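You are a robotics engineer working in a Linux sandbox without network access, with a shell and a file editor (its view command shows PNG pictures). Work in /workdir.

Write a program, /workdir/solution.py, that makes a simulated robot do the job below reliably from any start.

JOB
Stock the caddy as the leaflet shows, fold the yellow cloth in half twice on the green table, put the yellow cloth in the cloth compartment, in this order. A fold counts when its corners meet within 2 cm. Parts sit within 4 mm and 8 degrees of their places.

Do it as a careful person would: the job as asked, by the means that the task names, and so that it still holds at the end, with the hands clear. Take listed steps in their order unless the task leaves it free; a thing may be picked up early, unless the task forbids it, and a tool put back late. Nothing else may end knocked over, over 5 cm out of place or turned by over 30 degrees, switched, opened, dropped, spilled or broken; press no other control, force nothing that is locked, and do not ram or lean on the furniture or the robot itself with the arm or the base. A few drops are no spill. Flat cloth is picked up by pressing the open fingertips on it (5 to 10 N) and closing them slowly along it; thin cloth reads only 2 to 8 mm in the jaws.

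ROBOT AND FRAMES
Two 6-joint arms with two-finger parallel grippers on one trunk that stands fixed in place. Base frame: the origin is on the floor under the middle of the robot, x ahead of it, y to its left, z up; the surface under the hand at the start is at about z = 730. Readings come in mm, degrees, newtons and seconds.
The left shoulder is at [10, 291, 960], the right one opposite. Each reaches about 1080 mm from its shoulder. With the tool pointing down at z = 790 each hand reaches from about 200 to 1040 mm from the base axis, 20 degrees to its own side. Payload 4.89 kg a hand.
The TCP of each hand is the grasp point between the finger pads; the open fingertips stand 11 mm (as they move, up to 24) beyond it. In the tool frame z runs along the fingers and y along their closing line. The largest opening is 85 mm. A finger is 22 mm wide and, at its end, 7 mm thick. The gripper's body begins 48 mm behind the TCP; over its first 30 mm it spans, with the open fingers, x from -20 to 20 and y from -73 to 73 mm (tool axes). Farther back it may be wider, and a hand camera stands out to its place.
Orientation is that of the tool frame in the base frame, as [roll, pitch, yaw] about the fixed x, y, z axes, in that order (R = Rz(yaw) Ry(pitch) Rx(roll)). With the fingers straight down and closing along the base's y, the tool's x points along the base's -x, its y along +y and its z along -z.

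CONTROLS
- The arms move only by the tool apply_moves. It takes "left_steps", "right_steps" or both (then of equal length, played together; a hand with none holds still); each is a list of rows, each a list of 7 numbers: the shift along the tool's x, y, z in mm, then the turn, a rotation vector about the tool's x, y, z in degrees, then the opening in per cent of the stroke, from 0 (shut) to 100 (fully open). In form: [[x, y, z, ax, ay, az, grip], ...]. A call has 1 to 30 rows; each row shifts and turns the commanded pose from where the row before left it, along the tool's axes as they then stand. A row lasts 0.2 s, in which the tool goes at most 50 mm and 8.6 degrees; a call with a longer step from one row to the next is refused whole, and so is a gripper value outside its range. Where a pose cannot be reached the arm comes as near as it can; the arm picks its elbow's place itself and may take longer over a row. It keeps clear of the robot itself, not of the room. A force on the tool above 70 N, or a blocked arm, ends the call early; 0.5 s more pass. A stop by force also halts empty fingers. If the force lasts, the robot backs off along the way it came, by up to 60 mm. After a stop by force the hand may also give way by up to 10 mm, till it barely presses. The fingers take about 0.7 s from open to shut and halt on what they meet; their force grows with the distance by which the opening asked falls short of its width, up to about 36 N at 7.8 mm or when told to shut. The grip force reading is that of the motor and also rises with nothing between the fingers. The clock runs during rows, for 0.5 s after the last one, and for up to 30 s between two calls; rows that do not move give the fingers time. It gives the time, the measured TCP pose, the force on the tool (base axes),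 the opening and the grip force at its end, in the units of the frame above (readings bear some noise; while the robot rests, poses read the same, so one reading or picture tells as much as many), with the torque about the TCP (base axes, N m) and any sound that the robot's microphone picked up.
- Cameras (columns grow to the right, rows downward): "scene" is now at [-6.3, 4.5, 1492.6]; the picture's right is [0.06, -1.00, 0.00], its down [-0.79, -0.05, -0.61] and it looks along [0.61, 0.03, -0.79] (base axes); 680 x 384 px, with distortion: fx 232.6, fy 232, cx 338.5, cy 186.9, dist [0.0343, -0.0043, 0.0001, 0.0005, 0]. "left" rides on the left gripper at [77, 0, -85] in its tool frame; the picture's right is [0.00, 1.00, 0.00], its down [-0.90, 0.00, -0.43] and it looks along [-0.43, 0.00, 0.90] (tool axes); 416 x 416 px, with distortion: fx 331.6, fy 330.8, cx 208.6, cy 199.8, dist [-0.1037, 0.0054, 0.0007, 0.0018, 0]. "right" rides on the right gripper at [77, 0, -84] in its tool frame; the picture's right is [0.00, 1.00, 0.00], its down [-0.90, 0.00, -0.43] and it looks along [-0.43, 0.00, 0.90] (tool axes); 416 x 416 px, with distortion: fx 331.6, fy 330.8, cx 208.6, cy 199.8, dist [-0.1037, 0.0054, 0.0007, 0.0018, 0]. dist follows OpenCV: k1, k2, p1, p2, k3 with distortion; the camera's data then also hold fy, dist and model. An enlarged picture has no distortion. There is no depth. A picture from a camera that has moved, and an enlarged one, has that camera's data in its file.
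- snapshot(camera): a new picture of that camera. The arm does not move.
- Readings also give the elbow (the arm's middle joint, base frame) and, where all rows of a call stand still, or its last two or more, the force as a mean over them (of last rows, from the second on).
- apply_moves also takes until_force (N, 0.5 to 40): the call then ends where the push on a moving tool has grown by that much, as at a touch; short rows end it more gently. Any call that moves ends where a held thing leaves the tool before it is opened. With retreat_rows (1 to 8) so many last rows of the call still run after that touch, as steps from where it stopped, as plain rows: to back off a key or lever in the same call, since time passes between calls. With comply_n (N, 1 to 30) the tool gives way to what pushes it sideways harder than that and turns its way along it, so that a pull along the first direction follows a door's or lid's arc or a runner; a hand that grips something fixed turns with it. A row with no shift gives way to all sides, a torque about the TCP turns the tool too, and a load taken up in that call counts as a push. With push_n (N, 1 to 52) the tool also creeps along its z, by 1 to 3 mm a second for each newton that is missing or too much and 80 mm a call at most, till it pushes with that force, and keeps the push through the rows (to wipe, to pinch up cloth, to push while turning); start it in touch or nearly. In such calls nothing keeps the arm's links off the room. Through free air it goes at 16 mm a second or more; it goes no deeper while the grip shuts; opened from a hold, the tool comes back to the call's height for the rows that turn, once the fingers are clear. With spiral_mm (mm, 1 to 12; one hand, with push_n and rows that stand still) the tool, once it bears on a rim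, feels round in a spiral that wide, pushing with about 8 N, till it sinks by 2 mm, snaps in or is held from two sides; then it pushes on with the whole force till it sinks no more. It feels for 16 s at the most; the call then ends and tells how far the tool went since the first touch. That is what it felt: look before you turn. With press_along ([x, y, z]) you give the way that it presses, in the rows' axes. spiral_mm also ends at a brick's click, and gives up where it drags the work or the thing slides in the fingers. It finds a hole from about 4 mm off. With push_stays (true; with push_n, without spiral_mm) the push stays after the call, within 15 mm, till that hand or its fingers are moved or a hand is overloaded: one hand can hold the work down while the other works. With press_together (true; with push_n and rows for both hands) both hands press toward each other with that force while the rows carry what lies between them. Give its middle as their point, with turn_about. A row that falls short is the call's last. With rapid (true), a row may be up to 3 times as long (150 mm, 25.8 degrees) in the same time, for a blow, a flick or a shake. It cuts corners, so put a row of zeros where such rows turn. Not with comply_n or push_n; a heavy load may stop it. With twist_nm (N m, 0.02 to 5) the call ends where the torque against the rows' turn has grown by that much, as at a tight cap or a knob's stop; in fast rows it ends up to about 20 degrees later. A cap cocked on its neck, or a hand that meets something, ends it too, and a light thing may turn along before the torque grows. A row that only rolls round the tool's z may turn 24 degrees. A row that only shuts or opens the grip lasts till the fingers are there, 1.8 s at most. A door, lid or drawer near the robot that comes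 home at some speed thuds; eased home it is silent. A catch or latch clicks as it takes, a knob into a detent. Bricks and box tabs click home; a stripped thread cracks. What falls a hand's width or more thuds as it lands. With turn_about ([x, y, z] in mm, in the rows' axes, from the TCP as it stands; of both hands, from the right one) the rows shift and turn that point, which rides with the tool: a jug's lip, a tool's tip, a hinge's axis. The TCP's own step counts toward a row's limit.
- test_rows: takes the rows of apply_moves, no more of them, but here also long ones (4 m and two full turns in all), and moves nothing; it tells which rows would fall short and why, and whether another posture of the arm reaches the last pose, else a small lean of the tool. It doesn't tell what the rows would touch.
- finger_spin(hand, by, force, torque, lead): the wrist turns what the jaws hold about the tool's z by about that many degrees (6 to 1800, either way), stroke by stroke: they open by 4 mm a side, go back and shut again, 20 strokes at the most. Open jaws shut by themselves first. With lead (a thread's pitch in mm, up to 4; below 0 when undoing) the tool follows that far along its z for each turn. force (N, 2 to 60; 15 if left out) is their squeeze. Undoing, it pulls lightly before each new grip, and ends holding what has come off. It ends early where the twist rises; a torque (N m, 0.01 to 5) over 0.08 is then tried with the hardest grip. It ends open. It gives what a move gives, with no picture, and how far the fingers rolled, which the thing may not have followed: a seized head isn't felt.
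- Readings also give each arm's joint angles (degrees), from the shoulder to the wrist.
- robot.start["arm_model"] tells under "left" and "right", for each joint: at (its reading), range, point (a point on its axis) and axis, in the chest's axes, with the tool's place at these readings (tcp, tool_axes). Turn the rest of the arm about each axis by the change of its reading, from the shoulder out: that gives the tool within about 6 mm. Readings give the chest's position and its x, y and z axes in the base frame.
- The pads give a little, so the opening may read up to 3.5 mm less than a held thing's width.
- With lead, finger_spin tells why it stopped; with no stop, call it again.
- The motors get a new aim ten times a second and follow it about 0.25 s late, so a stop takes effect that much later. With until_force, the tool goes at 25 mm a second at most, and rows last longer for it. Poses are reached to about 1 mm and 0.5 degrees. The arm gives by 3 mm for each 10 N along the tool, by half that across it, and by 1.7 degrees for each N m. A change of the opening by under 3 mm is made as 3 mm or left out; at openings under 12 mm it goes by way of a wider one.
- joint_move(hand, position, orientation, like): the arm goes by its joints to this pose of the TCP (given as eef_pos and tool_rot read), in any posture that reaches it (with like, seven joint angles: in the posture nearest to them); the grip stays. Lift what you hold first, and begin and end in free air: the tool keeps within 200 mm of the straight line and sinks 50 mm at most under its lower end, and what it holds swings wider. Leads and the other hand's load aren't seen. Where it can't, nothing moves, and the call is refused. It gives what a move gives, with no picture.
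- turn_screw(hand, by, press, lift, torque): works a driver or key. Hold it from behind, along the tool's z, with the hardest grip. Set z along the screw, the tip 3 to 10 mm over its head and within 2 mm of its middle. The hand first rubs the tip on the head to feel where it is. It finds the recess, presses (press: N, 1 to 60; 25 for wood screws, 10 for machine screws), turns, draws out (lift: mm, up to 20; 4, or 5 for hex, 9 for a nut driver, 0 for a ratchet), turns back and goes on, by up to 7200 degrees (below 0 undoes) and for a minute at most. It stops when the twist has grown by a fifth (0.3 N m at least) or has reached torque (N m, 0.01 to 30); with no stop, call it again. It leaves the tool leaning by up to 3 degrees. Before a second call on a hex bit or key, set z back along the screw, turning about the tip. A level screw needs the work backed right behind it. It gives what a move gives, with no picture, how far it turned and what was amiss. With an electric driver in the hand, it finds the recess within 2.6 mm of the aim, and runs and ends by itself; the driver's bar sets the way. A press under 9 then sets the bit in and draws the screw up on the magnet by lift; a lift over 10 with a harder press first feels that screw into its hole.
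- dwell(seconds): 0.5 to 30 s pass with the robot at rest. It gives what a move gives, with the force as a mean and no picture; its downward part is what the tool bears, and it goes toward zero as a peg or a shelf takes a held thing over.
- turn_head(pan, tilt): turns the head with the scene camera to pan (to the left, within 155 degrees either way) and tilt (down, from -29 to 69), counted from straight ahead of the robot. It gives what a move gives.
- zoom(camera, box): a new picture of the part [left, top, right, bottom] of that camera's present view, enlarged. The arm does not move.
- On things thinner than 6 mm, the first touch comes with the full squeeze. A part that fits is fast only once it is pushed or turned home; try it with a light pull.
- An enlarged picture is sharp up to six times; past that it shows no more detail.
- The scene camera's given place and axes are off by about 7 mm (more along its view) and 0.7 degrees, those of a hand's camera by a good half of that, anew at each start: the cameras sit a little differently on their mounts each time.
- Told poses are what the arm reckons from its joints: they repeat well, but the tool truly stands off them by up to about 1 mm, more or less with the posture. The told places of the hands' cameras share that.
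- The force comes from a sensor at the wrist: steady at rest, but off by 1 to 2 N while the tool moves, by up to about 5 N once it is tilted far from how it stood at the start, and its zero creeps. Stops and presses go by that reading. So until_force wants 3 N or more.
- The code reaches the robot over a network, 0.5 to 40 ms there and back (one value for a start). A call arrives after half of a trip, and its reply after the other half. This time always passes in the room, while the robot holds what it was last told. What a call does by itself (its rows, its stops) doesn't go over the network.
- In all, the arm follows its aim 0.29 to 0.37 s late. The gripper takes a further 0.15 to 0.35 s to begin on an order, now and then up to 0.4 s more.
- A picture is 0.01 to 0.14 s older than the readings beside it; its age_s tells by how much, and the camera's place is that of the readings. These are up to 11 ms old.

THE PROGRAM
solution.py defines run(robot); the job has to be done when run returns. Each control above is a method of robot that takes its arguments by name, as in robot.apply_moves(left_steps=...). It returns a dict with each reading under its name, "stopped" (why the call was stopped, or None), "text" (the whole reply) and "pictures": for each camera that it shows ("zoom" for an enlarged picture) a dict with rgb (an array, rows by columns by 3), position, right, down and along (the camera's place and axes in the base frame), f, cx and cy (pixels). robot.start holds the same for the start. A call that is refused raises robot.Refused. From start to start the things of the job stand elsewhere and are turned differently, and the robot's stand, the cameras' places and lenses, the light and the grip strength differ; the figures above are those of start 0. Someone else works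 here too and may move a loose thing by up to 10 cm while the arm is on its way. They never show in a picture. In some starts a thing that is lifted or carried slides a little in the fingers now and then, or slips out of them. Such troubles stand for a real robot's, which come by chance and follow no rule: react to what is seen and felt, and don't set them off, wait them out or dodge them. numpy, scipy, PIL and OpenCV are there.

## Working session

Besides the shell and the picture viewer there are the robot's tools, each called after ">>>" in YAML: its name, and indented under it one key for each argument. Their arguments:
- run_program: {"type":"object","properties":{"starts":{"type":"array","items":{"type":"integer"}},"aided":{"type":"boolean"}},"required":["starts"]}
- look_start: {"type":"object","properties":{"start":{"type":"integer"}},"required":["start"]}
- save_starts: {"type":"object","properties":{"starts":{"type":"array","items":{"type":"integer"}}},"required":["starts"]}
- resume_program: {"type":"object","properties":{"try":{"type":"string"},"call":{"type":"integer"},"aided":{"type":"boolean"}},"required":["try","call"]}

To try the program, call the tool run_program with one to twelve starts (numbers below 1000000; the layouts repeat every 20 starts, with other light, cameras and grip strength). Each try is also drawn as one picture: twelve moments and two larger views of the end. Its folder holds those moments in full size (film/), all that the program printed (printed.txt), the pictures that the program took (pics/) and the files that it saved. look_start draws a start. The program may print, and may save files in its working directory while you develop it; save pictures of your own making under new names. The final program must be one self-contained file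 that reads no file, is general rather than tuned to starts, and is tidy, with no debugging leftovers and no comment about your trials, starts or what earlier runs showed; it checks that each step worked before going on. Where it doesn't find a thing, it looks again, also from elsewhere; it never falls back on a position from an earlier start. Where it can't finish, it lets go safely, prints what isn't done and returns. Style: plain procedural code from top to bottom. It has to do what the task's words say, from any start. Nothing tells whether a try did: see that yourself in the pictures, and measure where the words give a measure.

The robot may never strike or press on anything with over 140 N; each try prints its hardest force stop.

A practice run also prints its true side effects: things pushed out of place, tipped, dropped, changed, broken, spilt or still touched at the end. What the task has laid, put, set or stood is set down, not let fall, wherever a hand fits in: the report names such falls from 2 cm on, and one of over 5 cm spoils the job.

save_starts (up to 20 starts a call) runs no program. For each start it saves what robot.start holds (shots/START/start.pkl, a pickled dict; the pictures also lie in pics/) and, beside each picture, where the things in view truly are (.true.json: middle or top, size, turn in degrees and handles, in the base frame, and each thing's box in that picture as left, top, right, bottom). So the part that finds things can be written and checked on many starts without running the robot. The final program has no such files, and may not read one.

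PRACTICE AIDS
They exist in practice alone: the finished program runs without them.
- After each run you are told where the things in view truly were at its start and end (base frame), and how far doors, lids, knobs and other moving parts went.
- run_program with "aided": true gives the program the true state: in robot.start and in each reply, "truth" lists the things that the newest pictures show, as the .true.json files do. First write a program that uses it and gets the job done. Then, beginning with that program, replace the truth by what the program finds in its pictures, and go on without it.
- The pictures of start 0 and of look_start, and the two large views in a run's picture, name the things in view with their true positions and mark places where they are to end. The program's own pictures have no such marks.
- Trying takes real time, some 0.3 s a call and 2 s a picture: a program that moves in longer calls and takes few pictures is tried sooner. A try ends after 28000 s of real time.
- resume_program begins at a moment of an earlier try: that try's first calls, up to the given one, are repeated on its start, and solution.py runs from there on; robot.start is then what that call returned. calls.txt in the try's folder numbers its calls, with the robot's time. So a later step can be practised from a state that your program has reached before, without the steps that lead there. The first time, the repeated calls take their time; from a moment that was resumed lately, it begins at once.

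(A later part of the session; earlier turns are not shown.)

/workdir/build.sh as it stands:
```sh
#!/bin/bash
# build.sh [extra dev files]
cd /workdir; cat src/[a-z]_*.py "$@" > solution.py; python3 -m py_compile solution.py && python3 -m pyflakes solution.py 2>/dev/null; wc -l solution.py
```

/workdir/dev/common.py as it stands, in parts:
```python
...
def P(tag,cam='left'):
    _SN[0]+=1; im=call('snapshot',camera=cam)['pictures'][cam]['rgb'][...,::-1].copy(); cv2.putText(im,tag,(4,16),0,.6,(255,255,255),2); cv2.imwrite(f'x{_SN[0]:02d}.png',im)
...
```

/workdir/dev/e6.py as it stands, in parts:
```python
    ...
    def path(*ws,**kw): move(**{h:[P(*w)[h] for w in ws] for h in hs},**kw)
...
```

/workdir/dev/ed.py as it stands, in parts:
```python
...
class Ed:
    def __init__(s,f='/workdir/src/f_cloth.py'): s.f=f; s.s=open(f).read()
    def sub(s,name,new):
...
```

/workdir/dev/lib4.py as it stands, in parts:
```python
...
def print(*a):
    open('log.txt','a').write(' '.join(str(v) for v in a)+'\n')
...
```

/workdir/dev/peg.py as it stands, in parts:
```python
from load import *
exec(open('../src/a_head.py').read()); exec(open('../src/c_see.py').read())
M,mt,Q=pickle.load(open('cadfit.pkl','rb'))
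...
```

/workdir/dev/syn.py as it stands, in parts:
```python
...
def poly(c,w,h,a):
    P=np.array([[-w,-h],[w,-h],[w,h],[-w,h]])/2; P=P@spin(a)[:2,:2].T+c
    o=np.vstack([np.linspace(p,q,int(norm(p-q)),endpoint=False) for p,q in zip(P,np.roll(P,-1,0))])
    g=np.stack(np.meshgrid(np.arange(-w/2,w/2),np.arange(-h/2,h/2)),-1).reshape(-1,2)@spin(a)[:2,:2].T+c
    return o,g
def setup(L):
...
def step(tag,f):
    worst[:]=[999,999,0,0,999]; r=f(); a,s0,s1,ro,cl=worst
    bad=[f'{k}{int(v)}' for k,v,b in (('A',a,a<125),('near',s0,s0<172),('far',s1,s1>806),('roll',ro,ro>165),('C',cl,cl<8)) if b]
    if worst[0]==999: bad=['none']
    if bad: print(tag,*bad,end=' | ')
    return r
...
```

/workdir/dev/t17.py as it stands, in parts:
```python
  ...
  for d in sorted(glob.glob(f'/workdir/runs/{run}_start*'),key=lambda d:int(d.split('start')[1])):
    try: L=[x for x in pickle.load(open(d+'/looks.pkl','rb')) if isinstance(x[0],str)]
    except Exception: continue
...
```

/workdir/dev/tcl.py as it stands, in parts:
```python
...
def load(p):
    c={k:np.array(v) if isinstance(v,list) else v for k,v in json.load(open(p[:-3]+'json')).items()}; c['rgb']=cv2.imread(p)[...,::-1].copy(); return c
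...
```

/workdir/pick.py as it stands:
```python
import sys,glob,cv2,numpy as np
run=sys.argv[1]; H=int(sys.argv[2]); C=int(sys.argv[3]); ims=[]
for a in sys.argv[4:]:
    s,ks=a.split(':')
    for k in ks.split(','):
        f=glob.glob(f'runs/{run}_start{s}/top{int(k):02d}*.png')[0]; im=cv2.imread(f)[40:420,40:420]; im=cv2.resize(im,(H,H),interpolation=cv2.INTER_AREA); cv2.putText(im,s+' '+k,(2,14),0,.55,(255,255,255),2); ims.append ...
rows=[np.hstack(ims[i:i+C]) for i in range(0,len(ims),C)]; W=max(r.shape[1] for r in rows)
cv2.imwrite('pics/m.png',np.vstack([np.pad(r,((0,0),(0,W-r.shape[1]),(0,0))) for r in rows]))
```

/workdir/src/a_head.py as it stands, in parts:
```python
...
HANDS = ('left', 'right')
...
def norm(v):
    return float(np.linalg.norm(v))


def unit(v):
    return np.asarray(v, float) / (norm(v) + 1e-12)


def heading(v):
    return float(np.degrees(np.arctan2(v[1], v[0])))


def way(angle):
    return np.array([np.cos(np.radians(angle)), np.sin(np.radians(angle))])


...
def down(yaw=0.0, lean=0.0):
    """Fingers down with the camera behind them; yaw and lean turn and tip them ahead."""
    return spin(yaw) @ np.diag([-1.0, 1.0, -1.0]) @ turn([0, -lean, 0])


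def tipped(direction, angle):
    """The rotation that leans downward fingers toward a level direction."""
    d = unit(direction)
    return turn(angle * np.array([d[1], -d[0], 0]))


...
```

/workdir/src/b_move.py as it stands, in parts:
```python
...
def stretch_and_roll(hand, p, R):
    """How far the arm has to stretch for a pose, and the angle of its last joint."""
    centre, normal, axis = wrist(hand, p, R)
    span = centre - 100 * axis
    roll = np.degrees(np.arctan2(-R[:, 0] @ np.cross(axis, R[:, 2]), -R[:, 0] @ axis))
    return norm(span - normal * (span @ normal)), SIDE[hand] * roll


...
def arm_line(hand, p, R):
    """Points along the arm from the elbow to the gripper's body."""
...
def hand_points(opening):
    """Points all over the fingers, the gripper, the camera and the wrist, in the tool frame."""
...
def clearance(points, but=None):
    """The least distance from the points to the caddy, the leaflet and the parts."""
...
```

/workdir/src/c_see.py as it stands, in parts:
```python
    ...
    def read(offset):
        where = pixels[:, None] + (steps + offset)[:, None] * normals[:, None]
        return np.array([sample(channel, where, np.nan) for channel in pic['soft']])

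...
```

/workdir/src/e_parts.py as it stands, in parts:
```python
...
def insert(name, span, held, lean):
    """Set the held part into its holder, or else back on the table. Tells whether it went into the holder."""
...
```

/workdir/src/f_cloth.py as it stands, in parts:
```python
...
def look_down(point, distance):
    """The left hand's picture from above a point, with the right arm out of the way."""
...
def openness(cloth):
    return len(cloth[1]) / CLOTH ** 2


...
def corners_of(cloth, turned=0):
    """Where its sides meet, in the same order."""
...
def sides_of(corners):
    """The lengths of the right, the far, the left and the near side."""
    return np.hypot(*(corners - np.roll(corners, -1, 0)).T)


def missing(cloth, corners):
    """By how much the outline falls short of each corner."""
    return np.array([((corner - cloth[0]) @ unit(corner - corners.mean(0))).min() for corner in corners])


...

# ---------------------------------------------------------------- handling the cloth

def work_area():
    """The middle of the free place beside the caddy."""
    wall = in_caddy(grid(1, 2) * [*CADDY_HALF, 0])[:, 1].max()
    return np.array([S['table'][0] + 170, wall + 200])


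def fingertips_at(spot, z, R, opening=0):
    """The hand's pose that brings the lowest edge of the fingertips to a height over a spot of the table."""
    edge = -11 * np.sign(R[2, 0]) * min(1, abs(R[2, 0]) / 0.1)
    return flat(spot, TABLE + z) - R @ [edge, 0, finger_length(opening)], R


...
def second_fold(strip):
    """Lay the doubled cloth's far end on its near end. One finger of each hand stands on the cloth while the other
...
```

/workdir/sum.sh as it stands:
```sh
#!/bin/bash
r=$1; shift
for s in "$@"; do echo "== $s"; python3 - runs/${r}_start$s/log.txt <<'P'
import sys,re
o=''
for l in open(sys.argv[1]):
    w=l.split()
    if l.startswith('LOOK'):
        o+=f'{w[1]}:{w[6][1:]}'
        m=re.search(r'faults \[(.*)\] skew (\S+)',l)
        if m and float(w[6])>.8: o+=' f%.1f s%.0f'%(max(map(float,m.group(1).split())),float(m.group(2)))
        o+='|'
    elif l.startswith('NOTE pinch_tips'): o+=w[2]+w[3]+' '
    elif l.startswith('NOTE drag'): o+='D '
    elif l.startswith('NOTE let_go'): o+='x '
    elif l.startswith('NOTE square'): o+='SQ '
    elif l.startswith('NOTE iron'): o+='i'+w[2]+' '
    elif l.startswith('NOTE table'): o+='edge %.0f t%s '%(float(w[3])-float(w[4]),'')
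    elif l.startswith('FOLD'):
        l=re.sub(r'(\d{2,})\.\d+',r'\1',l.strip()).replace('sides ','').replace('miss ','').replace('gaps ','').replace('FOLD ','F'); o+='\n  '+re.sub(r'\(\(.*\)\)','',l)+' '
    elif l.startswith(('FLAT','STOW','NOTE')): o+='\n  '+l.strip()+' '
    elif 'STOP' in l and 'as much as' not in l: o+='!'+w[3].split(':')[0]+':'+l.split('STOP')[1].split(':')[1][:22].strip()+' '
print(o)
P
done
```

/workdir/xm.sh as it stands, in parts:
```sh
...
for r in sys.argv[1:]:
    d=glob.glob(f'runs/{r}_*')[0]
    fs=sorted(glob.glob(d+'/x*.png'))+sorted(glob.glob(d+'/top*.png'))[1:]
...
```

```bash
cd /workdir; grep "^T \|^LOOK\|PINCH\|NOTE\|STOP" runs/064_start5/log.txt | sed 's/ F \[.*\] | / | /' | cut -c1-210; cat > row.py <<'EOF'
import sys,glob,cv2,numpy as np
# row.py RUN : pinch pictures above, top views below
d=glob.glob(f'runs/{sys.argv[1]}_*')[0]; SZ=int(sys.argv[2]) if len(sys.argv)>2 else 300
rows=[[cv2.resize(cv2.imread(f),(SZ,SZ),interpolation=cv2.INTER_AREA) for f in sorted(glob.glob(d+'/x*.png'))],[cv2.resize(cv2.imread(f)[55:405,55:405],(SZ,SZ),interpolation=cv2.INTER_AREA) for f in sorted(glob.glob(d+'/top*.png'))[1:]]]
rows=[np.hstack(r) for r in rows if r]; W=max(r.shape[1] for r in rows)
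cv2.imwrite('pics/m.png',np.vstack([np.pad(r,((0,0),(0,W-r.shape[1]),(0,0))) for r in rows]))
EOF
python3 row.py 064
```

```text
NOTE 22:42:10
NOTE table 502.2 500.2 508.2
LOOK 1 run t 214.5 open 0.50 sides [136.1 273.3 137.1 273.4] miss [0.91 -2.0 -2.4 0.66] gaps (274 8 272 10 281 265)
NOTE V {'in': 15, 'shift': 22, 'roll': 2, 'open': 44, 'N': 8, 'pace': 6, 'ease': 1, 'z0': 7, 'rel': 18, 'z': 5, 'slide': 48}
NOTE pinch_tips ^ rr
PINCH pinch_tips True (l [582.2 368.7] 3.2 28) (r [582.2 139.3] 2.0 28)
T pinch    t 226.2 tip [604 369 7] w 3.2 | ( 708  394   7) ( 711  120   1) ( 713  115   4) ( 711  385   5) max 279 open 0.43
#12 230.4 appl stretch_edge:1515 (l [440.2 382.1 1028.7] F [-0.20 -1.6 -0.60] w 3.2 gf 28) (r [439.9 144.9 1028.5] F [0.10 1.8 -0.30] w 2.0 gf 28) STOP 4 (left hand): the force on the tool changed by as much as
LOOK 2 run t 244.5 open 0.51 sides [144.0 271.9 131.1 283.8] miss [10.3 -0.84 -2.3 -0.59] gaps (276 33 271 22 293 253)
NOTE V {'in': 15, 'shift': 22, 'roll': 0, 'open': 44, 'N': 8, 'pace': 6, 'ease': 1, 'z0': 7, 'rel': 18, 'z': 5, 'slide': 48}
NOTE pinch_tips ^ rr
PINCH pinch_tips True (l [702.0 391.8] 3.2 8) (r [676.6 153.3] 1.6 28)
T pinch    t 256.8 tip [724 389 6] w 3.2 | ( 725  407  30) ( 700  157  19) ( 689  128   3) ( 723  394   4) max 283 open 0.43
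#24 261.4 appl stretch_edge:1515 (l [440.4 386.4 1028.7] F [0.00 -1.30 0.00] w 3.2 gf 8) (r [440.9 140.0 1029.0] F [-0.10 1.6 -0.20] w 1.6 gf 28) STOP 4 (left hand): the force on the tool changed by as much as 
LOOK 3 run t 275.7 open 0.56 sides [240.7 288.7 96.3 230.6] miss [9.4 26.8 -1.06 -6.5] gaps (258 254 259 23 274 238)
NOTE V {'in': 25, 'shift': 0, 'roll': 0, 'open': 44, 'N': 8, 'pace': 6, 'ease': 2, 'z0': 7, 'rel': 18, 'z': 5, 'slide': 48}
NOTE pinch_tips ^ rr
PINCH pinch_tips True (l [710.6 395.7] 3.2 9) (r [612.1 237.2] 2.4 4)
T pinch    t 294.4 tip [710 396 7] w 3.2 | ( 809  421   4) ( 805  153   7) ( 600  244   1) ( 795  399  15) max 274 open 0.54
#36 301.0 appl stretch_edge:1515 (l [440.4 391.1 1028.5] F [-0.30 -0.90 0.10] w 3.2 gf 8) (r [439.9 134.7 1029.5] F [0.10 0.50 -0.40] w 2.4 gf 4) STOP 14 (left hand): the force on the tool changed by as much as
LOOK 4 run t 315.2 open 0.63 sides [256.3 296.9 91.1 282.1] miss [11.5 9.8 -1.8 3.5] gaps (272 219 246 89 334 211)
NOTE V {'in': 11, 'shift': 18, 'roll': 2, 'open': 36, 'N': 8, 'pace': 6, 'ease': 1, 'z0': 7, 'rel': 18, 'z': 5, 'slide': 48}
NOTE pinch_tips ^ rr
PINCH pinch_tips True (l [745.8 441.9] 2.0 5) (r [621.3 239.0] 1.6 28)
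T pinch    t 326.9 tip [761 432 6] w 2.0 | ( 770  448  13) ( 634  225  24) ( 801  135  19) ( 763  377   1) max 315 open 0.54
#47 331.4 appl stretch_edge:1515 (l [439.4 384.4 1028.3] F [0.50 -0.30 -0.30] w 2.0 gf 5) (r [440.6 143.0 1029.9] F [0.20 0.50 -0.30] w 1.6 gf 27) STOP 3 (right hand): the force on the tool changed by as much a
LOOK 5 run t 345.8 open 0.97 sides [269.2 263.3 269.4 275.3] miss [6.3 -1.17 -0.78 3.3] gaps (265 271 273 267 383 378) faults [1.09 0.82 0.58 0.81] skew 5.0
```

View /workdir/pics/m.png

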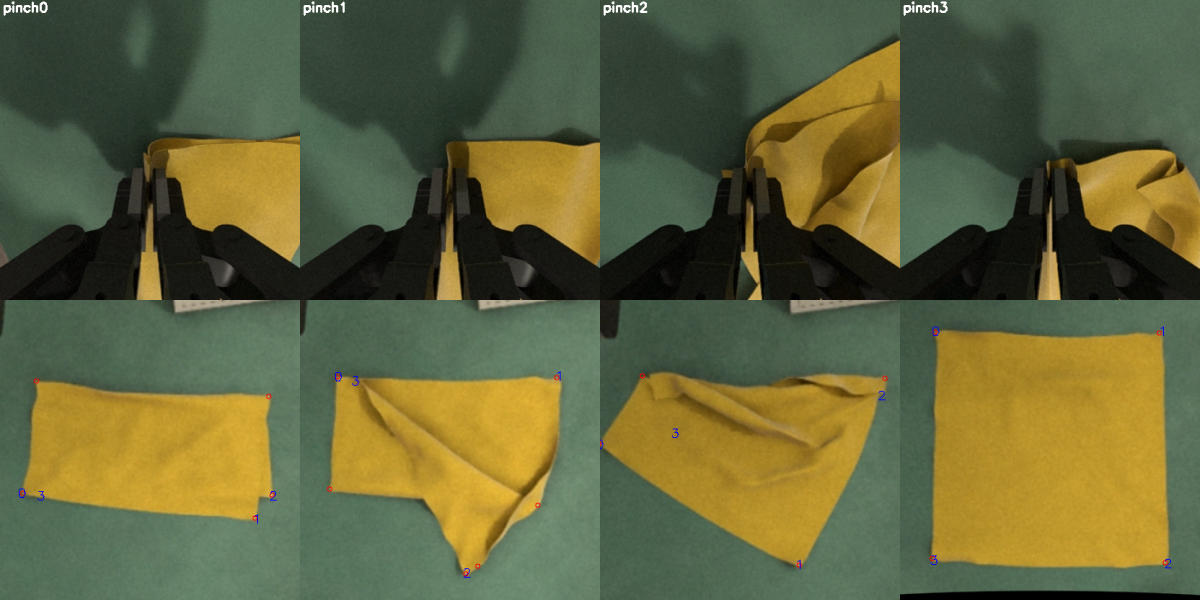

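```bash
cd /workdir; ./sum.sh 063 55 | cut -c1-900; grep -v "^ " runs/063_start55/log.txt | awk '/FLAT/{f=1} f' | cut -c1-230 | head -70
```

```text
== 55
edge -7 t 1:.26|D x 2:.40|-1tt 3:.68|-1rt 4:.96 f4.3 s-21|i-144 !press:the force on the tool i36 i127 !press:the force on the tool !press:the force on the tool !press:the force on the tool 5:.98 f3.8 s-18|1rr 6:.97 f2.2 s-9|i52 7:.92 f3.8 s-12|8:.92 f2.7 s-7|i-41 i54 9:.95 f4.9 s-26|10:.98 f2.5 s-6|i51 11:.97 f4.1 s-22|12:.00 f1.0 s-2|
  FLAT 447.8 (270 273 275 269 387 382) -2.4 x 13:.86 f4.8 s-23|14:.88 f2.2 s-3|
  F1 0 False 475 [274 242 274 240] [3.0 5.3 2.6 4.3] 0.88 (274 234 273 240 365 360) i-128 i53 i135 15:.97 f3.7 s-19|16:.98 f3.6 s-11|1rr 17:.01 f0.9 s-6|SQ 18:.02 f0.7 s0|
  FLAT 561.8 (275 274 275 274 387 390) 0.30 19:.51|
  F1 1 False 595 [270 146 276 137] [-0.31 11 2.1 3.3] 0.51 (276 19 274 41 273 280) x 20:.36|
  F2 9 False 620 [234 161 146 145] [10 34 -6.1 -1.27] 0.36 (88 18 195 134 88 205)  D x 
FLAT 447.8 (270 273 275 269 387 382) -2.4
#236 452.8 appl touch:1297 (l [635.4 509.9 771.9] F [-0.20 0.10 1.20] w 44.4 gf 0) (r [648.8 267.1 771.1] F [0.10 -0.10 -0.60] w 44.4 gf 0)
#237 454.2 appl press:1265 (l [635.4 509.9 752.7] F [-1.6 -0.30 7.5] w 44.8 gf 1) (r [648.8 266.9 752.8] F [-0.30 0.20 2.9] w 44.4 gf 0)
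#238 455.2 appl press:1265 (l [635.4 509.9 752.7] F [-1.5 -0.10 8.1] w 44.8 gf 1) (r [648.9 266.9 752.7] F [-0.50 -1.5 6.4] w 44.4 gf 1)
#239 456.2 appl press:1265 (l [635.5 509.9 752.6] F [-1.7 -0.50 10.7] w 44.8 gf 2) (r [648.8 266.9 752.7] F [-1.00 -0.80 6.3] w 44.4 gf 0)
#240 457.2 appl press:1265 (l [635.5 509.9 752.7] F [-2.0 -0.50 10.4] w 44.8 gf 1) (r [648.9 266.9 752.6] F [-1.10 -1.40 8.4] w 44.8 gf 1)
#241 466.5 appl slide_fingers:1284 (l [635.6 510.0 760.4] F [0.10 0.00 0.30] w 0.00 gf 25) (r [648.8 266.4 759.2] F [0.10 0.70 -0.80] w 2.4 gf 6)
PINCH first_fold False (l [635.4 509.9] 0.00 25) (r [648.2 267.0] 2.4 6)
NOTE let_go
#242 469.1 appl let_go:1321 (l [634.8 509.9 820.6] F [0.20 0.10 0.00] w 42.4 gf 0) (r [649.0 266.6 820.0] F [-0.10 0.20 -0.90] w 42.4 gf 0)
#243 473.6 appl look_down:1089 (l [546.0 301.5 1118.9] F [-0.80 0.00 0.00] w 84.8 gf 0) (r [519.1 -27.9 990.5] F [0.00 0.00 -0.50] w 85.2 gf 0)
#244 None snap snapshot:327
LOOK 13 fold_an t 473.6 open 0.86 sides [242.7 247.9 244.3 289.1] miss [5.0 2.4 12.6 15.1] gaps (274 234 273 240 365 360) faults [1.8 2.8 4.8 3.5] skew -22.7
#245 475.7 appl look_down:1089 (l [675.2 386.8 1149.8] F [-0.70 0.00 -0.10] w 84.8 gf 0) (r [599.5 -27.9 990.7] F [-0.30 0.50 -0.50] w 85.2 gf 0)
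#246 None snap snapshot:327
LOOK 14 fold_an t 475.7 open 0.88 sides [242.4 274.0 240.4 274.2] miss [5.3 2.6 4.3 3.0] gaps (274 234 273 240 365 360) faults [1.9 1.47 2.2 2.0] skew -3.2
FOLD 1 0 False 475.7 sides [274.2 242.4 274.0 240.4] miss [3.0 5.3 2.6 4.3] 0.88 gaps (274 234 273 240 365 360) 
NOTE iron -128
#247 480.6 appl touch:1297 (l [575.0 292.4 773.4] F [-0.10 0.60 1.40] w 20.0 gf 0)
#248 481.8 appl press:1265 (l [575.8 291.5 755.1] F [-0.40 0.30 4.0] w 20.0 gf 0)
#249 482.8 appl press:1265 (l [575.9 291.5 755.1] F [-1.30 0.40 6.4] w 20.0 gf 0)
#250 485.8 appl slide_fingers:1284 (l [557.2 267.2 811.8] F [-0.40 -0.10 0.40] w 82.0 gf 0)
NOTE iron 53
#251 490.2 appl touch:1297 (l [725.3 485.7 775.0] F [0.10 0.20 1.20] w 19.6 gf 0)
#252 491.6 appl press:1265 (l [725.8 485.7 755.0] F [-0.80 -0.20 5.9] w 19.6 gf 0)
#253 494.6 appl slide_fingers:1284 (l [744.4 511.0 812.2] F [-0.40 0.10 0.30] w 82.4 gf 0)
NOTE iron 135
#254 499.8 appl touch:1297 (l [564.4 475.6 774.0] F [-0.10 0.20 1.00] w 20.0 gf 0)
#255 501.2 appl press:1265 (l [564.6 475.8 755.3] F [-0.50 -0.20 2.8] w 20.0 gf 0)
#256 502.2 appl press:1265 (l [564.7 475.8 755.1] F [-2.5 -1.30 11.1] w 20.0 gf 0)
#257 503.2 appl press:1265 (l [564.6 475.8 755.2] F [-0.30 0.00 4.1] w 20.0 gf 0)
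#258 504.2 appl press:1265 (l [564.7 475.8 755.1] F [-1.30 -0.60 7.0] w 20.0 gf 0)
#259 507.3 appl slide_fingers:1284 (l [542.3 497.2 811.4] F [-0.20 0.10 0.00] w 82.4 gf 0)
#260 510.9 appl look_down:1089 (l [546.7 301.3 1118.9] F [-0.30 0.10 -0.10] w 85.2 gf 0) (r [520.0 -27.8 990.7] F [0.10 0.10 -0.20] w 85.2 gf 0)
#261 None snap snapshot:327
LOOK 15 smooth t 510.9 open 0.97 sides [262.5 273.7 272.1 275.8] miss [13.5 1.9 9.2 6.0] gaps (275 267 265 234 384 351) faults [3.7 1.5 2.2 1.28] skew -19.1
#262 512.8 appl look_down:1089 (l [649.4 350.2 1149.4] F [-0.40 0.00 0.50] w 85.2 gf 0) (r [600.2 -27.9 990.8] F [0.60 0.70 0.00] w 85.2 gf 0)
#263 None snap snapshot:327
LOOK 16 smooth t 512.8 open 0.98 sides [262.9 274.3 271.4 275.3] miss [12.3 2.0 1.6 5.7] gaps (275 267 265 234 384 351) faults [3.6 1.27 0.51 1.17] skew -11.4
NOTE pinch_tips 1 rr
#264 518.2 appl touch:1297 (l [707.8 477.2 772.0] F [-0.30 0.40 0.50] w 42.0 gf 0) (r [738.4 251.0 775.4] F [0.00 2.4 -0.60] w 42.4 gf 0)
#265 519.6 appl press:1265 (l [707.7 478.2 753.3] F [-0.90 -0.10 6.7] w 42.4 gf 1) (r [737.8 251.9 755.4] F [-0.80 2.0 2.7] w 42.4 gf 0)
#266 520.6 appl press:1265 (l [707.8 478.2 753.3] F [-1.7 -0.50 8.2] w 42.4 gf 1) (r [737.9 251.8 755.3] F [-0.80 2.0 4.4] w 42.4 gf 0)
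#267 530.0 appl slide_fingers:1284 (l [707.7 478.1 762.3] F [-0.10 0.50 0.40] w 2.4 gf 4) (r [738.0 251.2 763.8] F [-0.20 2.6 -1.10] w 1.6 gf 30)
PINCH pinch_tips True (l [707.6 477.8] 2.4 4) (r [738.2 249.6] 1.6 30)
#268 533.8 appl carry_cloth:1339 (l [289.5 420.7 1029.2] F [0.20 0.00 0.60] w 2.4 gf 3) (r [289.3 204.3 1028.8] F [0.40 0.20 -0.40] w 1.6 gf 31)
#269 535.1 appl stretch_edge:1523 (l [290.3 427.7 1028.8] F [0.10 -0.60 0.30] w 2.4 gf 4) (r [290.0 198.5 1029.1] F [-0.20 0.00 -0.30] w 1.6 gf 31) STOP 4 (left hand): the force on the tool changed by as much as was as
#270 540.1 appl carry_cloth:1339 (l [629.8 423.3 758.3] F [0.20 0.80 0.70] w 2.4 gf 4) (r [630.5 202.2 760.3] F [1.6 0.50 3.9] w 1.6 gf 31)
#271 541.3 appl unpinch:1345 (l [629.3 423.7 760.7] F [0.10 0.40 0.40] w 24.4 gf 0) (r [629.4 201.7 761.6] F [0.00 0.60 -0.20] w 23.6 gf 0)
#272 542.3 appl press:1265 (l [630.0 424.9 755.0] F [-0.80 -0.40 4.6] w 24.4 gf 0) (r [630.0 201.3 754.8] F [-0.50 1.30 3.7] w 23.6 gf 0)
#273 543.3 appl press:1265 (l [630.0 424.9 755.0] F [-1.00 -0.70 5.6] w 24.4 gf 0) (r [630.1 201.4 754.8] F [-0.90 -0.20 5.4] w 23.6 gf 0)
#274 545.9 appl slide_fingers:1284 (l [668.3 425.0 837.4] F [0.10 0.40 -0.10] w 64.0 gf 0) (r [667.9 200.9 836.4] F [0.10 0.50 -0.70] w 64.3 gf 0)
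#275 550.1 appl look_down:1089 (l [546.4 302.9 1120.3] F [-0.60 0.00 -0.10] w 84.8 gf 0) (r [520.7 -27.5 989.0] F [0.40 0.20 -0.60] w 85.2 gf 0)
#276 None snap snapshot:327
LOOK 17 spread t 550.1 open 1.01 sides [276.8 276.2 270.1 274.8] miss [3.9 1.20 2.3 2.8] gaps (275 268 274 273 389 383) faults [0.89 0.17 0.81 0.57] skew -6.1
NOTE square_up -6.1
#277 554.5 appl touch:1297 (l [652.8 407.9 773.2] F [0.10 0.50 0.90] w 32.5 gf 0) (r [477.7 186.4 772.3] F [0.20 0.40 -0.20] w 32.5 gf 0)
#278 555.9 appl press:1265 (l [653.2 408.0 754.3] F [-0.50 0.00 4.4] w 32.5 gf 0) (r [477.9 186.1 754.3] F [0.00 -0.60 3.7] w 32.5 gf 0)
#279 556.9 appl square_up:1545 (l [655.9 411.4 754.2] F [-1.10 -1.20 4.0] w 32.5 gf 0) (r [476.1 183.1 754.2] F [1.10 1.5 3.6] w 32.8 gf 0)
#280 557.9 appl square_up:1546 (l [656.1 411.7 819.6] F [0.00 -0.20 0.00] w 32.5 gf 0) (r [475.3 182.1 820.2] F [0.60 -0.10 -0.40] w 32.5 gf 0)
#281 561.8 appl look_down:1089 (l [546.9 303.2 1120.3] F [-0.10 -0.20 -0.10] w 84.8 gf 0) (r [520.5 -28.2 990.1] F [0.70 0.50 0.10] w 85.2 gf 0)
#282 None snap snapshot:327
LOOK 18 smooth t 561.8 open 1.02 sides [275.0 276.0 273.7 276.2] miss [3.9 -0.42 2.3 2.2] gaps (275 274 275 274 387 390) faults [0.73 0.19 0.62 0.39] skew 0.30
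FLAT 561.8 (275 274 275 274 387 390) 0.30
#283 566.7 appl touch:1297 (l [554.9 417.4 772.1] F [-0.30 0.40 1.30] w 44.8 gf 0) (r [579.0 174.8 771.8] F [0.00 0.30 -0.20] w 44.0 gf 0)
#284 569.0 appl press:1265 (l [555.6 418.5 752.8] F [-1.00 -0.60 11.4] w 44.4 gf 1) (r [578.2 174.5 752.9] F [0.00 -0.90 5.1] w 44.4 gf 1)
#285 570.0 appl press:1265 (l [555.4 418.4 752.9] F [-0.30 0.30 6.9] w 44.4 gf 0) (r [578.3 174.6 752.8] F [-0.70 -0.80 7.7] w 44.4 gf 1)
#286 571.0 appl press:1265 (l [554.9 418.2 752.6] F [0.30 0.50 8.3] w 44.4 gf 1) (r [578.2 174.6 752.8] F [-1.10 -0.80 7.5] w 44.4 gf 0)
#287 581.6 appl slide_fingers:1284 (l [554.8 418.1 760.7] F [-0.10 -0.60 -0.10] w 2.4 gf 3) (r [578.5 174.5 760.4] F [0.20 1.00 -0.10] w 2.0 gf 9)
PINCH first_fold True (l [555.0 417.7] 2.4 3) (r [578.3 174.7] 2.0 9)
```

```bash
cd /workdir; grep -v "^ " runs/063_start55/log.txt | awk '/#287/{f=1} f' | cut -c1-230 | sed -n 2,24p; python3 pick.py 063 260 7 55:18,19,20; ls runs/063_start55/film | head -20; cat dev/syn.py | head -60
```

```text
PINCH first_fold True (l [555.0 417.7] 2.4 3) (r [578.3 174.7] 2.0 9)
#288 584.8 appl carry_cloth:1339 (l [532.3 495.5 894.1] F [-0.20 -0.30 0.30] w 2.4 gf 3) (r [686.6 310.0 893.3] F [0.40 2.2 -0.80] w 2.0 gf 9)
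#289 588.9 appl carry_cloth:1339 (l [411.1 383.2 764.1] F [2.1 -0.10 1.6] w 2.4 gf 3) (r [568.3 203.7 762.4] F [0.60 2.7 -0.50] w 2.0 gf 10)
#290 591.7 appl first_fold:1610 (l [384.4 359.0 883.0] F [2.3 -0.60 0.80] w 16.4 gf 0) (r [541.8 179.4 881.7] F [0.40 2.1 -0.90] w 15.9 gf 0)
#291 595.3 appl look_down:1089 (l [546.5 303.1 1119.5] F [-0.70 0.10 0.70] w 85.2 gf 0) (r [520.5 -28.3 990.2] F [0.00 0.60 -0.10] w 85.2 gf 0)
#292 None snap snapshot:327
LOOK 19 fold_an t 595.3 open 0.51 sides [270.6 146.5 276.4 137.3] miss [-0.31 11.4 2.1 3.3] gaps (276 19 274 41 273 280)
FOLD 1 1 False 595.3 sides [270.6 146.5 276.4 137.3] miss [-0.31 11.4 2.1 3.3] 0.51 gaps (276 19 274 41 273 280) 
#293 600.6 appl touch:1297 (l [652.5 273.9 772.4] F [-3.5 -0.50 -1.20] w 50.0 gf 0) (r [564.1 203.3 773.7] F [0.20 2.3 -0.70] w 50.0 gf 0)
#294 601.8 appl press:1265 (l [653.0 274.0 755.2] F [-4.8 -0.30 3.4] w 50.0 gf 0) (r [563.8 203.1 755.2] F [-0.20 2.8 2.0] w 50.0 gf 0)
#295 602.8 appl press:1265 (l [653.1 273.8 754.9] F [-5.3 -1.40 7.4] w 50.4 gf 0) (r [563.8 203.1 755.0] F [-0.40 2.5 5.1] w 50.4 gf 1)
#296 603.8 appl press:1265 (l [653.2 273.5 754.8] F [-5.1 -1.30 7.8] w 50.4 gf 1) (r [564.1 202.9 754.7] F [-0.10 1.5 8.5] w 50.8 gf 0)
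#297 606.8 appl slide_fingers:1284 (l [639.8 293.9 756.4] F [-1.9 -3.4 7.7] w 2.8 gf 6) (r [547.8 220.6 756.9] F [2.6 0.30 8.7] w 6.8 gf 17)
#298 610.0 appl carry_cloth:1339 (l [545.0 400.7 823.7] F [-3.3 -0.90 -0.60] w 2.4 gf 4) (r [448.9 340.2 810.9] F [0.50 1.10 -0.30] w 2.8 gf 4)
NOTE let_go
#299 612.6 appl let_go:1319 (l [565.2 337.9 773.1] F [-3.8 -0.30 -0.70] w 2.4 gf 4) (r [469.8 276.9 775.2] F [0.90 0.70 -0.40] w 2.8 gf 4)
#300 615.2 appl let_go:1321 (l [564.9 337.8 819.3] F [-4.3 -0.30 -1.6] w 42.4 gf 0) (r [469.4 277.0 820.1] F [1.10 0.90 -0.40] w 41.6 gf 0)
#301 620.6 appl look_down:1089 (l [526.8 392.2 1120.0] F [-0.50 0.20 -0.30] w 85.2 gf 0) (r [501.0 62.7 989.7] F [0.20 0.80 -0.20] w 85.2 gf 0)
#302 None snap snapshot:327
LOOK 20 fold_an t 620.6 open 0.36 sides [161.9 146.6 145.0 234.1] miss [34.6 -6.1 -1.27 10.9] gaps (88 18 195 134 88 205)
FOLD 2 9 False 620.6 sides [234.1 161.9 146.6 145.0] miss [10.9 34.6 -6.1 -1.27] 0.36 gaps (88 18 195 134 88 205) ((36 0 4) (-16 72 -2) (-30 60 -2) (10 -132 -2))
NOTE drag_out
#303 626.4 appl touch:1297 (l [528.0 248.9 774.4] F [0.10 -0.20 1.00] w 38.0 gf 0)
00_0s.png
01_25s.png
02_45s.png
03_92s.png
04_116s.png
05_156s.png
06_198s.png
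07_249s.png
08_311s.png
09_439s.png
10_546s.png
11_650s.png
import sys; sys.path.insert(0,'/workdir/dev'); from mock import *
os.makedirs('/tmp/mock',exist_ok=True); os.chdir('/tmp/mock'); G={}; exec(open('/workdir/solution.py').read(),G); globals().update({k:v for k,v in G.items() if k[:2]!='__'})
CAD={0:(603,-140),1:(653,-90),2:(603,-90),5:(703,-40),8:(553,-190),9:(753,-140),10:(703,-190),11:(553,-40),13:(753,10),15:(553,10),16:(653,-40),18:(753,-40)}
def poly(c,w,h,a):
    P=np.array([[-w,-h],[w,-h],[w,h],[-w,h]])/2; P=P@spin(a)[:2,:2].T+c
    o=np.vstack([np.linspace(p,q,int(norm(p-q)),endpoint=False) for p,q in zip(P,np.roll(P,-1,0))])
    g=np.stack(np.meshgrid(np.arange(-w/2,w/2),np.arange(-h/2,h/2)),-1).reshape(-1,2)@spin(a)[:2,:2].T+c
    return o,g
def setup(L):
    global m,worst
    m=Mock(L,[]); begin(m); c=CAD[L]; lf={'centre':np.array([c[0]+244,c[1]+110])}; ang=0
    S.update(caddy=np.array([*c,0.]),table=(c[0]-195,c[1]-394,c[1]+730),leaflet=(flat(lf['centre'][:2]-way(ang)*50,730),ang))
    for n in PARTS: S['parts'][n]=holder_pose(n); S['stocked'].append(n)
    am=m.apply_moves
    def f(**kw):
        n=max(len(v) for k,v in kw.items() if 'steps' in k)
        for i in range(n):
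            r=am(**{k:v[i:i+1] for k,v in kw.items() if 'steps' in k}); sr=[stretch_and_roll(h,*m.P[h]) for h in HANDS]; a,b=(arm_line(h,*m.P[h]) for h in HANDS)
            for h in HANDS:
                r[h+'_ft_force']=[0,0,max(0,733-(m.P[h][0]+hand_points(int(r[h+'_width']))@m.P[h][1].T)[:,2].min())*3]
                if r[h+'_width']<=2: r[h+'_width']=3
            pts=[m.P[h][0]+hand_points(int(r[h+'_width']))@m.P[h][1].T for h in HANDS]
            worst[:]=[min(worst[0],np.linalg.norm(a[:,None]-b,axis=2).min()),min(worst[1],min(a for a,b in sr)),max(worst[2],max(a for a,b in sr)),max(worst[3],max(abs(b) for a,b in sr)),min(worst[4],min(clearance(p) for p in pts))]
        return r
    m.apply_moves=f; G['snapshot']=lambda h:None; worst=[999,999,0,0,999]
    move({hand: [(PARKED[hand], down(), 85)] for hand in HANDS}, wait=1)
def step(tag,f):
    worst[:]=[999,999,0,0,999]; r=f(); a,s0,s1,ro,cl=worst
    bad=[f'{k}{int(v)}' for k,v,b in (('A',a,a<125),('near',s0,s0<172),('far',s1,s1>806),('roll',ro,ro>165),('C',cl,cl<8)) if b]
    if worst[0]==999: bad=['none']
    if bad: print(tag,*bad,end=' | ')
    return r
if __name__=='__main__':
  for L in map(int,sys.argv[1:]) if sys.argv[1:] else CAD:
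    setup(L); W=work_area(); print('\n',L,end=': '); look=lambda p=W:step('look',lambda:look_down(p,490))
    look(W-[60,0]); end=lay_ends(1)[1]; C=poly(end-[15+103,0],274,274,0); look()
    pl=best_edge(C,[end+[15,120],end+[15,-120]]); print('dir',pl[1],end=' '); step('edge',lambda:stretch_edge(*pl)); look()
    for k in range(4): c=corners_of(C)[k]; step(f'iron{k}',lambda:iron(c,unit(C[1].mean(0)-c)))
    for s in (1,-1):
        look(); K=tuple(x+np.outer(x[:,0]-C[1].mean(0)[0],[0,s*.04]) for x in C); step(f'sq{s}',lambda:square_up(K))
    look(); step('f1',lambda:first_fold(C)); look()
    cr=W-[62 if L in(13,17,18) else 22,0]; st=poly(cr+68*way(42),274,137,132); step('f2',lambda:second_fold(st)); look(W+[-20,90])
    q=poly(cr+68*way(42)+68*way(132),137,137,132); c,o=loose_corner(q,way(87)); step('ironq',lambda:iron(c,way(heading(o)+191),6)); look(q[1].mean(0))
    step('lookc',lambda:look_down(in_caddy([-30,0,0]),330)); step('park',lambda:park('right')); g=step('slide',lambda:slide_to_edge(q,way(87))); look(g+[40,0])
    le=scoop_lean(g[1]); print('dy',int(g[1]-q[1].mean(0)[1]),'lean',le,end=' '); tip=np.array([S['table'][0]-42,g[1]]); step('scoop',lambda:scoop(tip,le)); step('lay',lambda:lay_in_compartment(tip+[33,0],160,le))
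    step('lookc',lambda:look_down(in_caddy([-30,0,0]),330)); look(in_caddy(COMPARTMENT)[:2]); step('clear',clear_hands)
```

View /workdir/pics/m.png

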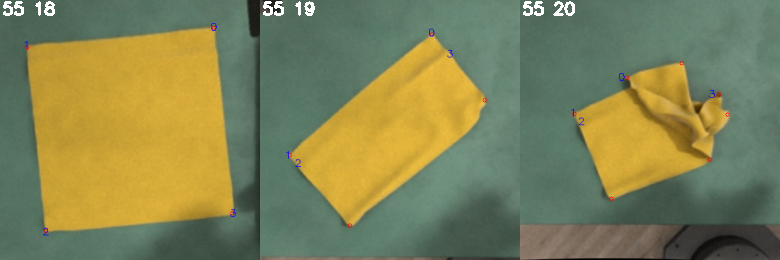

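```bash
cd /workdir; grep -A2 "^#298\|^#293\|^#289\|^#288" runs/063_start55/log.txt | cut -c1-260; grep -n "^29[0-9]\|^ *29[0-9]" runs/063_start55/calls.txt | cut -c1-300 | head; grep -h TEXT runs/063_start*/log.txt | sed 's/[0-9.]\+/N/g' | cut -c1-150 | sort | uniq -c | sort -rn | head
```

```text
#288 584.8 appl carry_cloth:1339 (l [532.3 495.5 894.1] F [-0.20 -0.30 0.30] w 2.4 gf 3) (r [686.6 310.0 893.3] F [0.40 2.2 -0.80] w 2.0 gf 9)
     TEXT stops so far: 4, the hardest at 70 N
#289 588.9 appl carry_cloth:1339 (l [411.1 383.2 764.1] F [2.1 -0.10 1.6] w 2.4 gf 3) (r [568.3 203.7 762.4] F [0.60 2.7 -0.50] w 2.0 gf 10)
     TEXT stops so far: 4, the hardest at 70 N
#290 591.7 appl first_fold:1610 (l [384.4 359.0 883.0] F [2.3 -0.60 0.80] w 16.4 gf 0) (r [541.8 179.4 881.7] F [0.40 2.1 -0.90] w 15.9 gf 0)
--
#293 600.6 appl touch:1297 (l [652.5 273.9 772.4] F [-3.5 -0.50 -1.20] w 50.0 gf 0) (r [564.1 203.3 773.7] F [0.20 2.3 -0.70] w 50.0 gf 0)
     TEXT stops so far: 4, the hardest at 70 N
#294 601.8 appl press:1265 (l [653.0 274.0 755.2] F [-4.8 -0.30 3.4] w 50.0 gf 0) (r [563.8 203.1 755.2] F [-0.20 2.8 2.0] w 50.0 gf 0)
--
#298 610.0 appl carry_cloth:1339 (l [545.0 400.7 823.7] F [-3.3 -0.90 -0.60] w 2.4 gf 4) (r [448.9 340.2 810.9] F [0.50 1.10 -0.30] w 2.8 gf 4)
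     TEXT stops so far: 4, the hardest at 70 N
NOTE let_go
290:290 591.7 s apply_moves
291:291 595.3 s apply_moves
292:292 595.3 s snapshot
293:293 600.6 s apply_moves
294:294 601.8 s apply_moves
295:295 602.8 s apply_moves
296:296 603.8 s apply_moves
297:297 606.8 s apply_moves
298:298 610.0 s apply_moves
299:299 612.6 s apply_moves
    116      TEXT stops so far: N, the hardest at N N
      1      TEXT the right tool went since the first touch: [-N, N, -N]
      1      TEXT the right tool went since the first touch: [-N, -N, -N]
```

```bash
cd /workdir; ./build.sh; cat > /tmp/m1.py <<'EOF'
import sys; sys.argv=['x']; sys.path.insert(0,'/workdir/dev')
exec(open('/workdir/dev/syn.py').read().split("if __name__")[0])
for L in (15,11,8,16):
  for dx,dy in ((0,0),(0,-30),(25,0),(25,-30)):
    setup(L); W=work_area(); look_down(W,490)
    cr=W+[-22+dx,dy]; st=poly(cr+68*way(42),274,137,132)
    ol=G['leaning']; ls=[]
    def le(*a):
        R=ol(*a); ls.append(round(np.degrees(np.arccos(-R[2,2])))); return R
    G['leaning']=le
    step('',lambda:second_fold(st)); G['leaning']=ol
    print(L,dx,dy,ls,np.round(worst))
EOF
python3 /tmp/m1.py
```

```text
1804 solution.py
 A119 roll166 | 15 0 0 [0, 28] [120. 304. 710. 167.   9.]
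 A122 C-9 | 15 0 -30 [0, 28] [122. 299. 682. 163.  -9.]
 A120 roll165 C-5 | 15 25 0 [0, 28] [121. 330. 719. 165.  -5.]
 A123 C-14 | 15 25 -30 [0, 28] [124. 325. 691. 161. -14.]
 A124 | 11 0 0 [0, 28] [125. 297. 663. 160.   9.]
 C-9 | 11 0 -30 [0, 28] [129. 296. 634. 156.  -9.]
 C-5 | 11 25 0 [0, 28] [126. 323. 672. 159.  -5.]
 C-14 | 11 25 -30 [0, 28] [130. 322. 644. 155. -14.]
8 0 0 [0, 28] [148. 314. 663. 139.   9.]
 C-9 | 8 0 -30 [0, 28] [148. 324. 663. 135.  -9.]
 C-5 | 8 25 0 [0, 28] [148. 340. 664. 139.  -5.]
 C-14 | 8 25 -30 [0, 28] [148. 349. 664. 135. -14.]
16 0 0 [0, 28] [130. 401. 704. 156.   9.]
 C-9 | 16 0 -30 [0, 28] [133. 400. 693. 152.  -9.]
 C-5 | 16 25 0 [0, 28] [131. 427. 716. 155.  -5.]
 C-14 | 16 25 -30 [0, 28] [134. 426. 694. 151. -14.]
```

```bash
cd /workdir; cat > /tmp/m1.py <<'EOF'
import sys; sys.argv=['x']; sys.path.insert(0,'/workdir/dev')
exec(open('/workdir/dev/syn.py').read().split("if __name__")[0])
L=15; setup(L); W=work_area()
def ev(H,ll,rl,tl=15,fl=(-180,0),show=False):
    cr=W+[-22,0]; ah=way(H); ac=way(H-90); out=[]
    for share,z,lean in ((0, 10, 0), (0.2, 55, .3), (0.45, 86, .8), (0.7, 68, 1), (0.9, 32, 1), (1, 10, 1)):
        s=-137+43+share*(274-83); P={}
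        for h,off,f,l in (('left',113,fl[0],ll),('right',12,fl[1],rl)):
            P[h]=fingertips_at(cr+s*ah+off*ac,z,tipped(-ah,lean*tl)@down(H-90+f,l))
        a,b=(arm_line(h,*P[h]) for h in HANDS); D=np.linalg.norm(a[:,None]-b,axis=2); i,j=np.unravel_index(D.argmin(),D.shape)
        out.append((int(D.min()),int(i),int(j),*[int(stretch_and_roll(h,*P[h])[1]) for h in HANDS],int(min(clearance(P[h][0]+hand_points(0)@P[h][1].T) for h in HANDS))))
    print(H,ll,rl,tl,fl,out)
ev(132,0,28); ev(132,8,28); ev(132,16,28); ev(132,16,20); ev(140,0,28); ev(148,0,28); ev(124,0,28); ev(132,0,36); ev(132,0,28,8)
EOF
python3 /tmp/m1.py
```

```text
132 0 28 15 (-180, 0) [(149, 15, 26, -140, 0, 40), (142, 15, 26, -144, 2, 85), (133, 15, 26, -152, 4, 140), (125, 15, 26, -159, 7, 171), (121, 15, 26, -164, 10, 183), (119, 15, 26, -166, 11, 193)]
132 8 28 15 (-180, 0) [(156, 31, 31, -142, 0, 37), (156, 31, 31, -147, 2, 85), (156, 31, 31, -155, 4, 140), (151, 15, 26, -162, 7, 171), (148, 15, 26, -167, 10, 183), (147, 15, 26, -169, 11, 193)]
132 16 28 15 (-180, 0) [(173, 31, 31, -144, 0, 34), (173, 31, 31, -150, 2, 85), (173, 31, 31, -159, 4, 140), (173, 31, 31, -166, 7, 171), (173, 31, 31, -170, 10, 183), (173, 31, 31, -172, 11, 193)]
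132 16 20 15 (-180, 0) [(156, 31, 31, -144, 0, 34), (156, 31, 31, -150, 3, 87), (156, 31, 31, -159, 6, 144), (154, 15, 25, -166, 9, 180), (152, 15, 25, -170, 12, 196), (151, 15, 25, -172, 13, 204)]
140 0 28 15 (-180, 0) [(149, 31, 31, -134, -7, 38), (149, 31, 31, -138, -5, 76), (142, 15, 26, -145, -3, 127), (133, 15, 26, -152, 0, 160), (127, 15, 26, -157, 1, 166), (125, 15, 26, -160, 3, 174)]
148 0 28 15 (-180, 0) [(149, 31, 31, -128, -15, 50), (149, 31, 31, -132, -13, 72), (149, 31, 31, -138, -11, 116), (142, 15, 26, -144, -9, 150), (136, 15, 26, -149, -6, 149), (132, 15, 26, -152, -5, 154)]
124 0 28 15 (-180, 0) [(141, 15, 26, -146, 8, 28), (134, 15, 26, -151, 10, 74), (125, 15, 26, -159, 13, 136), (120, 15, 26, -166, 16, 173), (117, 15, 26, -170, 18, 190), (116, 15, 26, -173, 19, 199)]
132 0 36 15 (-180, 0) [(165, 31, 31, -140, 0, 35), (165, 31, 31, -144, 1, 79), (162, 15, 27, -152, 2, 132), (155, 15, 27, -159, 4, 157), (151, 15, 27, -164, 7, 172), (150, 15, 27, -166, 8, 184)]
132 0 28 8 (-180, 0) [(149, 15, 26, -140, 0, 40), (144, 15, 26, -144, 3, 83), (136, 15, 26, -150, 5, 135), (129, 15, 26, -155, 8, 167), (124, 15, 26, -160, 11, 178), (122, 15, 26, -162, 12, 188)]
```

```bash
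cd /workdir; cat > rel.py <<'EOF'
import sys,glob,pickle,numpy as np
exec(open('src/a_head.py').read()); exec(open('src/f_cloth.py').read().split('# ---------------------------------------------------------------- handling')[0])
import cv2
def full(o):
    m=o.min(0)-2; im=np.zeros((int(np.ptp(o[:,0]))+6,int(np.ptp(o[:,1]))+6),np.uint8)
    cv2.fillPoly(im,[np.round(o-m).astype(np.int32)[:,::-1]],1); return o.astype(float),np.argwhere(im)+m
for r in sys.argv[1:]:
  for d in sorted(glob.glob(f'runs/{r}_*')):
    try: L=pickle.load(open(d+'/looks.pkl','rb'))
    except: continue
    for k,(who,o,O,tab,cad,n) in enumerate(L):
        c=full(o)
        if O is None or not .2<openness(c)<.31: continue
        g=max(norm(a-b) for a in O for b in O)
        if g>45: continue
        C=corners_of(c,-48); i=np.argmin(np.hypot(*(C-O.mean(0)[:2]).T)); out=unit(C[i]-C[i-2]); a,b=way(heading(out)+45),way(heading(out)-45)
        P=O[np.argsort(O[:,2])]
        print(d[5:].replace('_start',' '),k+1,who[:6],'g%2d'%g,'sides',np.roll(sides_of(C),-i).round().astype(int),'miss',np.roll(missing(c,C),-i).round().astype(int),'op%.3f'%openness(c),*['(%3d %3d %2d)'%((p[:2]-C[i])@a,(p[:2]-C[i])@b,p[2]-730) for p in P])
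EOF
python3 rel.py 063
```

```text
063 40 14 fold_a g37 sides [135 138 136 133] miss [1 2 2 0] op0.247 ( -1   3  1) (  0   0  1) ( -2  -8 14) (-24 -19 19)
063 40 15 fold_a g22 sides [141 146 142 137] miss [3 5 6 0] op0.268 (-16  -9  1) (-15 -12  1) (  2  -3  7) (-10  -5 22)
063 40 16 put_aw g23 sides [142 146 142 140] miss [5 6 5 1] op0.270 (-16 -13 -4) (-18 -11 -3) (  1  -4  1) (-11  -5 17)
063 40 17 put_aw g24 sides [142 143 139 144] miss [6 7 6 2] op0.268 (-22 -11  6) (-23  -9  7) ( -2   0 14) (-16  -8 19)
063 44 12 fold_a g22 sides [140 135 138 134] miss [0 7 2 2] op0.251 (  2   1  2) (  1   3  4) ( -2  -5 17) (-12  -3 18)
063 44 13 fold_a g15 sides [140 135 137 134] miss [0 5 1 1] op0.251 (  1   4  2) (  1   2  2) (  1  -4 14) ( -3  -1 16)
063 44 14 put_aw g26 sides [136 137 141 137] miss [4 6 1 3] op0.254 ( -7   0 -25) ( -7   0 -25) (  0  -2 -9) ( -2   0  1)
063 51 7 fold_a g18 sides [139 134 136 133] miss [7 1 3 2] op0.246 ( -5   0  1) ( -1  -3  1) ( -6 -10 12) (  1 -10 14)
063 51 8 fold_a g17 sides [140 133 135 135] miss [7 1 3 1] op0.247 ( -7   0  1) ( -3  -3  1) ( -5  -7 12) (  1 -10 12)
063 51 9 put_aw g28 sides [138 134 138 138] miss [8 1 2 4] op0.250 (-13  -6 -25) (-15   1 -18) (  1  -7 -7) ( -6  -7  3)
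063 51 10 put_aw g37 sides [141 135 135 139] miss [10  4  2  5] op0.251 (-32 -29  7) (-16 -11  8) ( -1 -12 20) ( -8 -11 29)
063 53 14 fold_a g27 sides [144 136 138 134] miss [11 10  1  1] op0.252 (  5 -19  1) (-12   0  4) (-12  -1 10) ( -6 -22 16)
063 53 15 fold_a g27 sides [142 134 139 141] miss [11  9  1  2] op0.257 (  3 -12  1) (-18   3  4) (-16   4  7) ( -3 -16 13)
063 53 16 put_aw g26 sides [146 137 137 136] miss [12  9  1  1] op0.256 (  0 -20 -14) (-16   0 -5) (-13   0 -3) (  0 -19  5)
063 53 17 put_aw g27 sides [145 136 138 138] miss [13  7  1  1] op0.256 ( -2 -19 -16) (-17   0 -7) (-15   1 -5) (  0 -19  4)
063 53 18 put_aw g27 sides [145 136 138 138] miss [13  7  1  1] op0.256 ( -3 -19 -16) (-17   0 -7) (-15   1 -5) (  0 -18  4)
063 53 19 put_aw g27 sides [147 139 138 137] miss [12  8  1  1] op0.261 ( -1 -21 -16) (-16  -2 -7) (-14   0 -5) (  0 -20  4)
063 53 20 spread g43 sides [139 132 141 138] miss [7 6 6 3] op0.248 ( -4 -34  3) (-20   1  4) (-42 -13  5) ( -2  -6 12)
063 58 10 fold_a g23 sides [140 136 136 133] miss [0 6 1 0] op0.249 ( -2   2  1) (  1   0  1) (  0  -8  8) ( -6  -6 22)
063 58 11 fold_a g17 sides [138 135 136 133] miss [1 4 2 0] op0.248 (  0   3  1) (  2   0  1) (  2  -7  7) ( -1  -2 17)
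063 58 12 put_aw g33 sides [137 137 138 134] miss [3 4 3 1] op0.249 ( -3  -3 -23) ( -6  -1 -18) (  2  -5  2) (  0   0 10)
063 58 13 put_aw g18 sides [141 137 135 133] miss [5 8 3 1] op0.250 ( -2   2  7) ( -5   1  7) (  1  -4 13) ( -7  -4 24)
063 59 11 fold_a g18 sides [140 136 136 136] miss [1 4 1 3] op0.252 ( -2  -1  1) (  2   0  1) (  1  -9  5) ( -5  -6 17)
063 59 12 fold_a g12 sides [140 136 136 134] miss [2 3 1 3] op0.251 ( -1   0  1) (  1   0  1) (  3  -6  6) (  0  -3 13)
063 59 13 put_aw g33 sides [136 138 139 137] miss [3 4 1 4] op0.252 (-13  -8 -30) ( -3  -2 -23) (  3  -4 -9) (  0  -1 -1)
```

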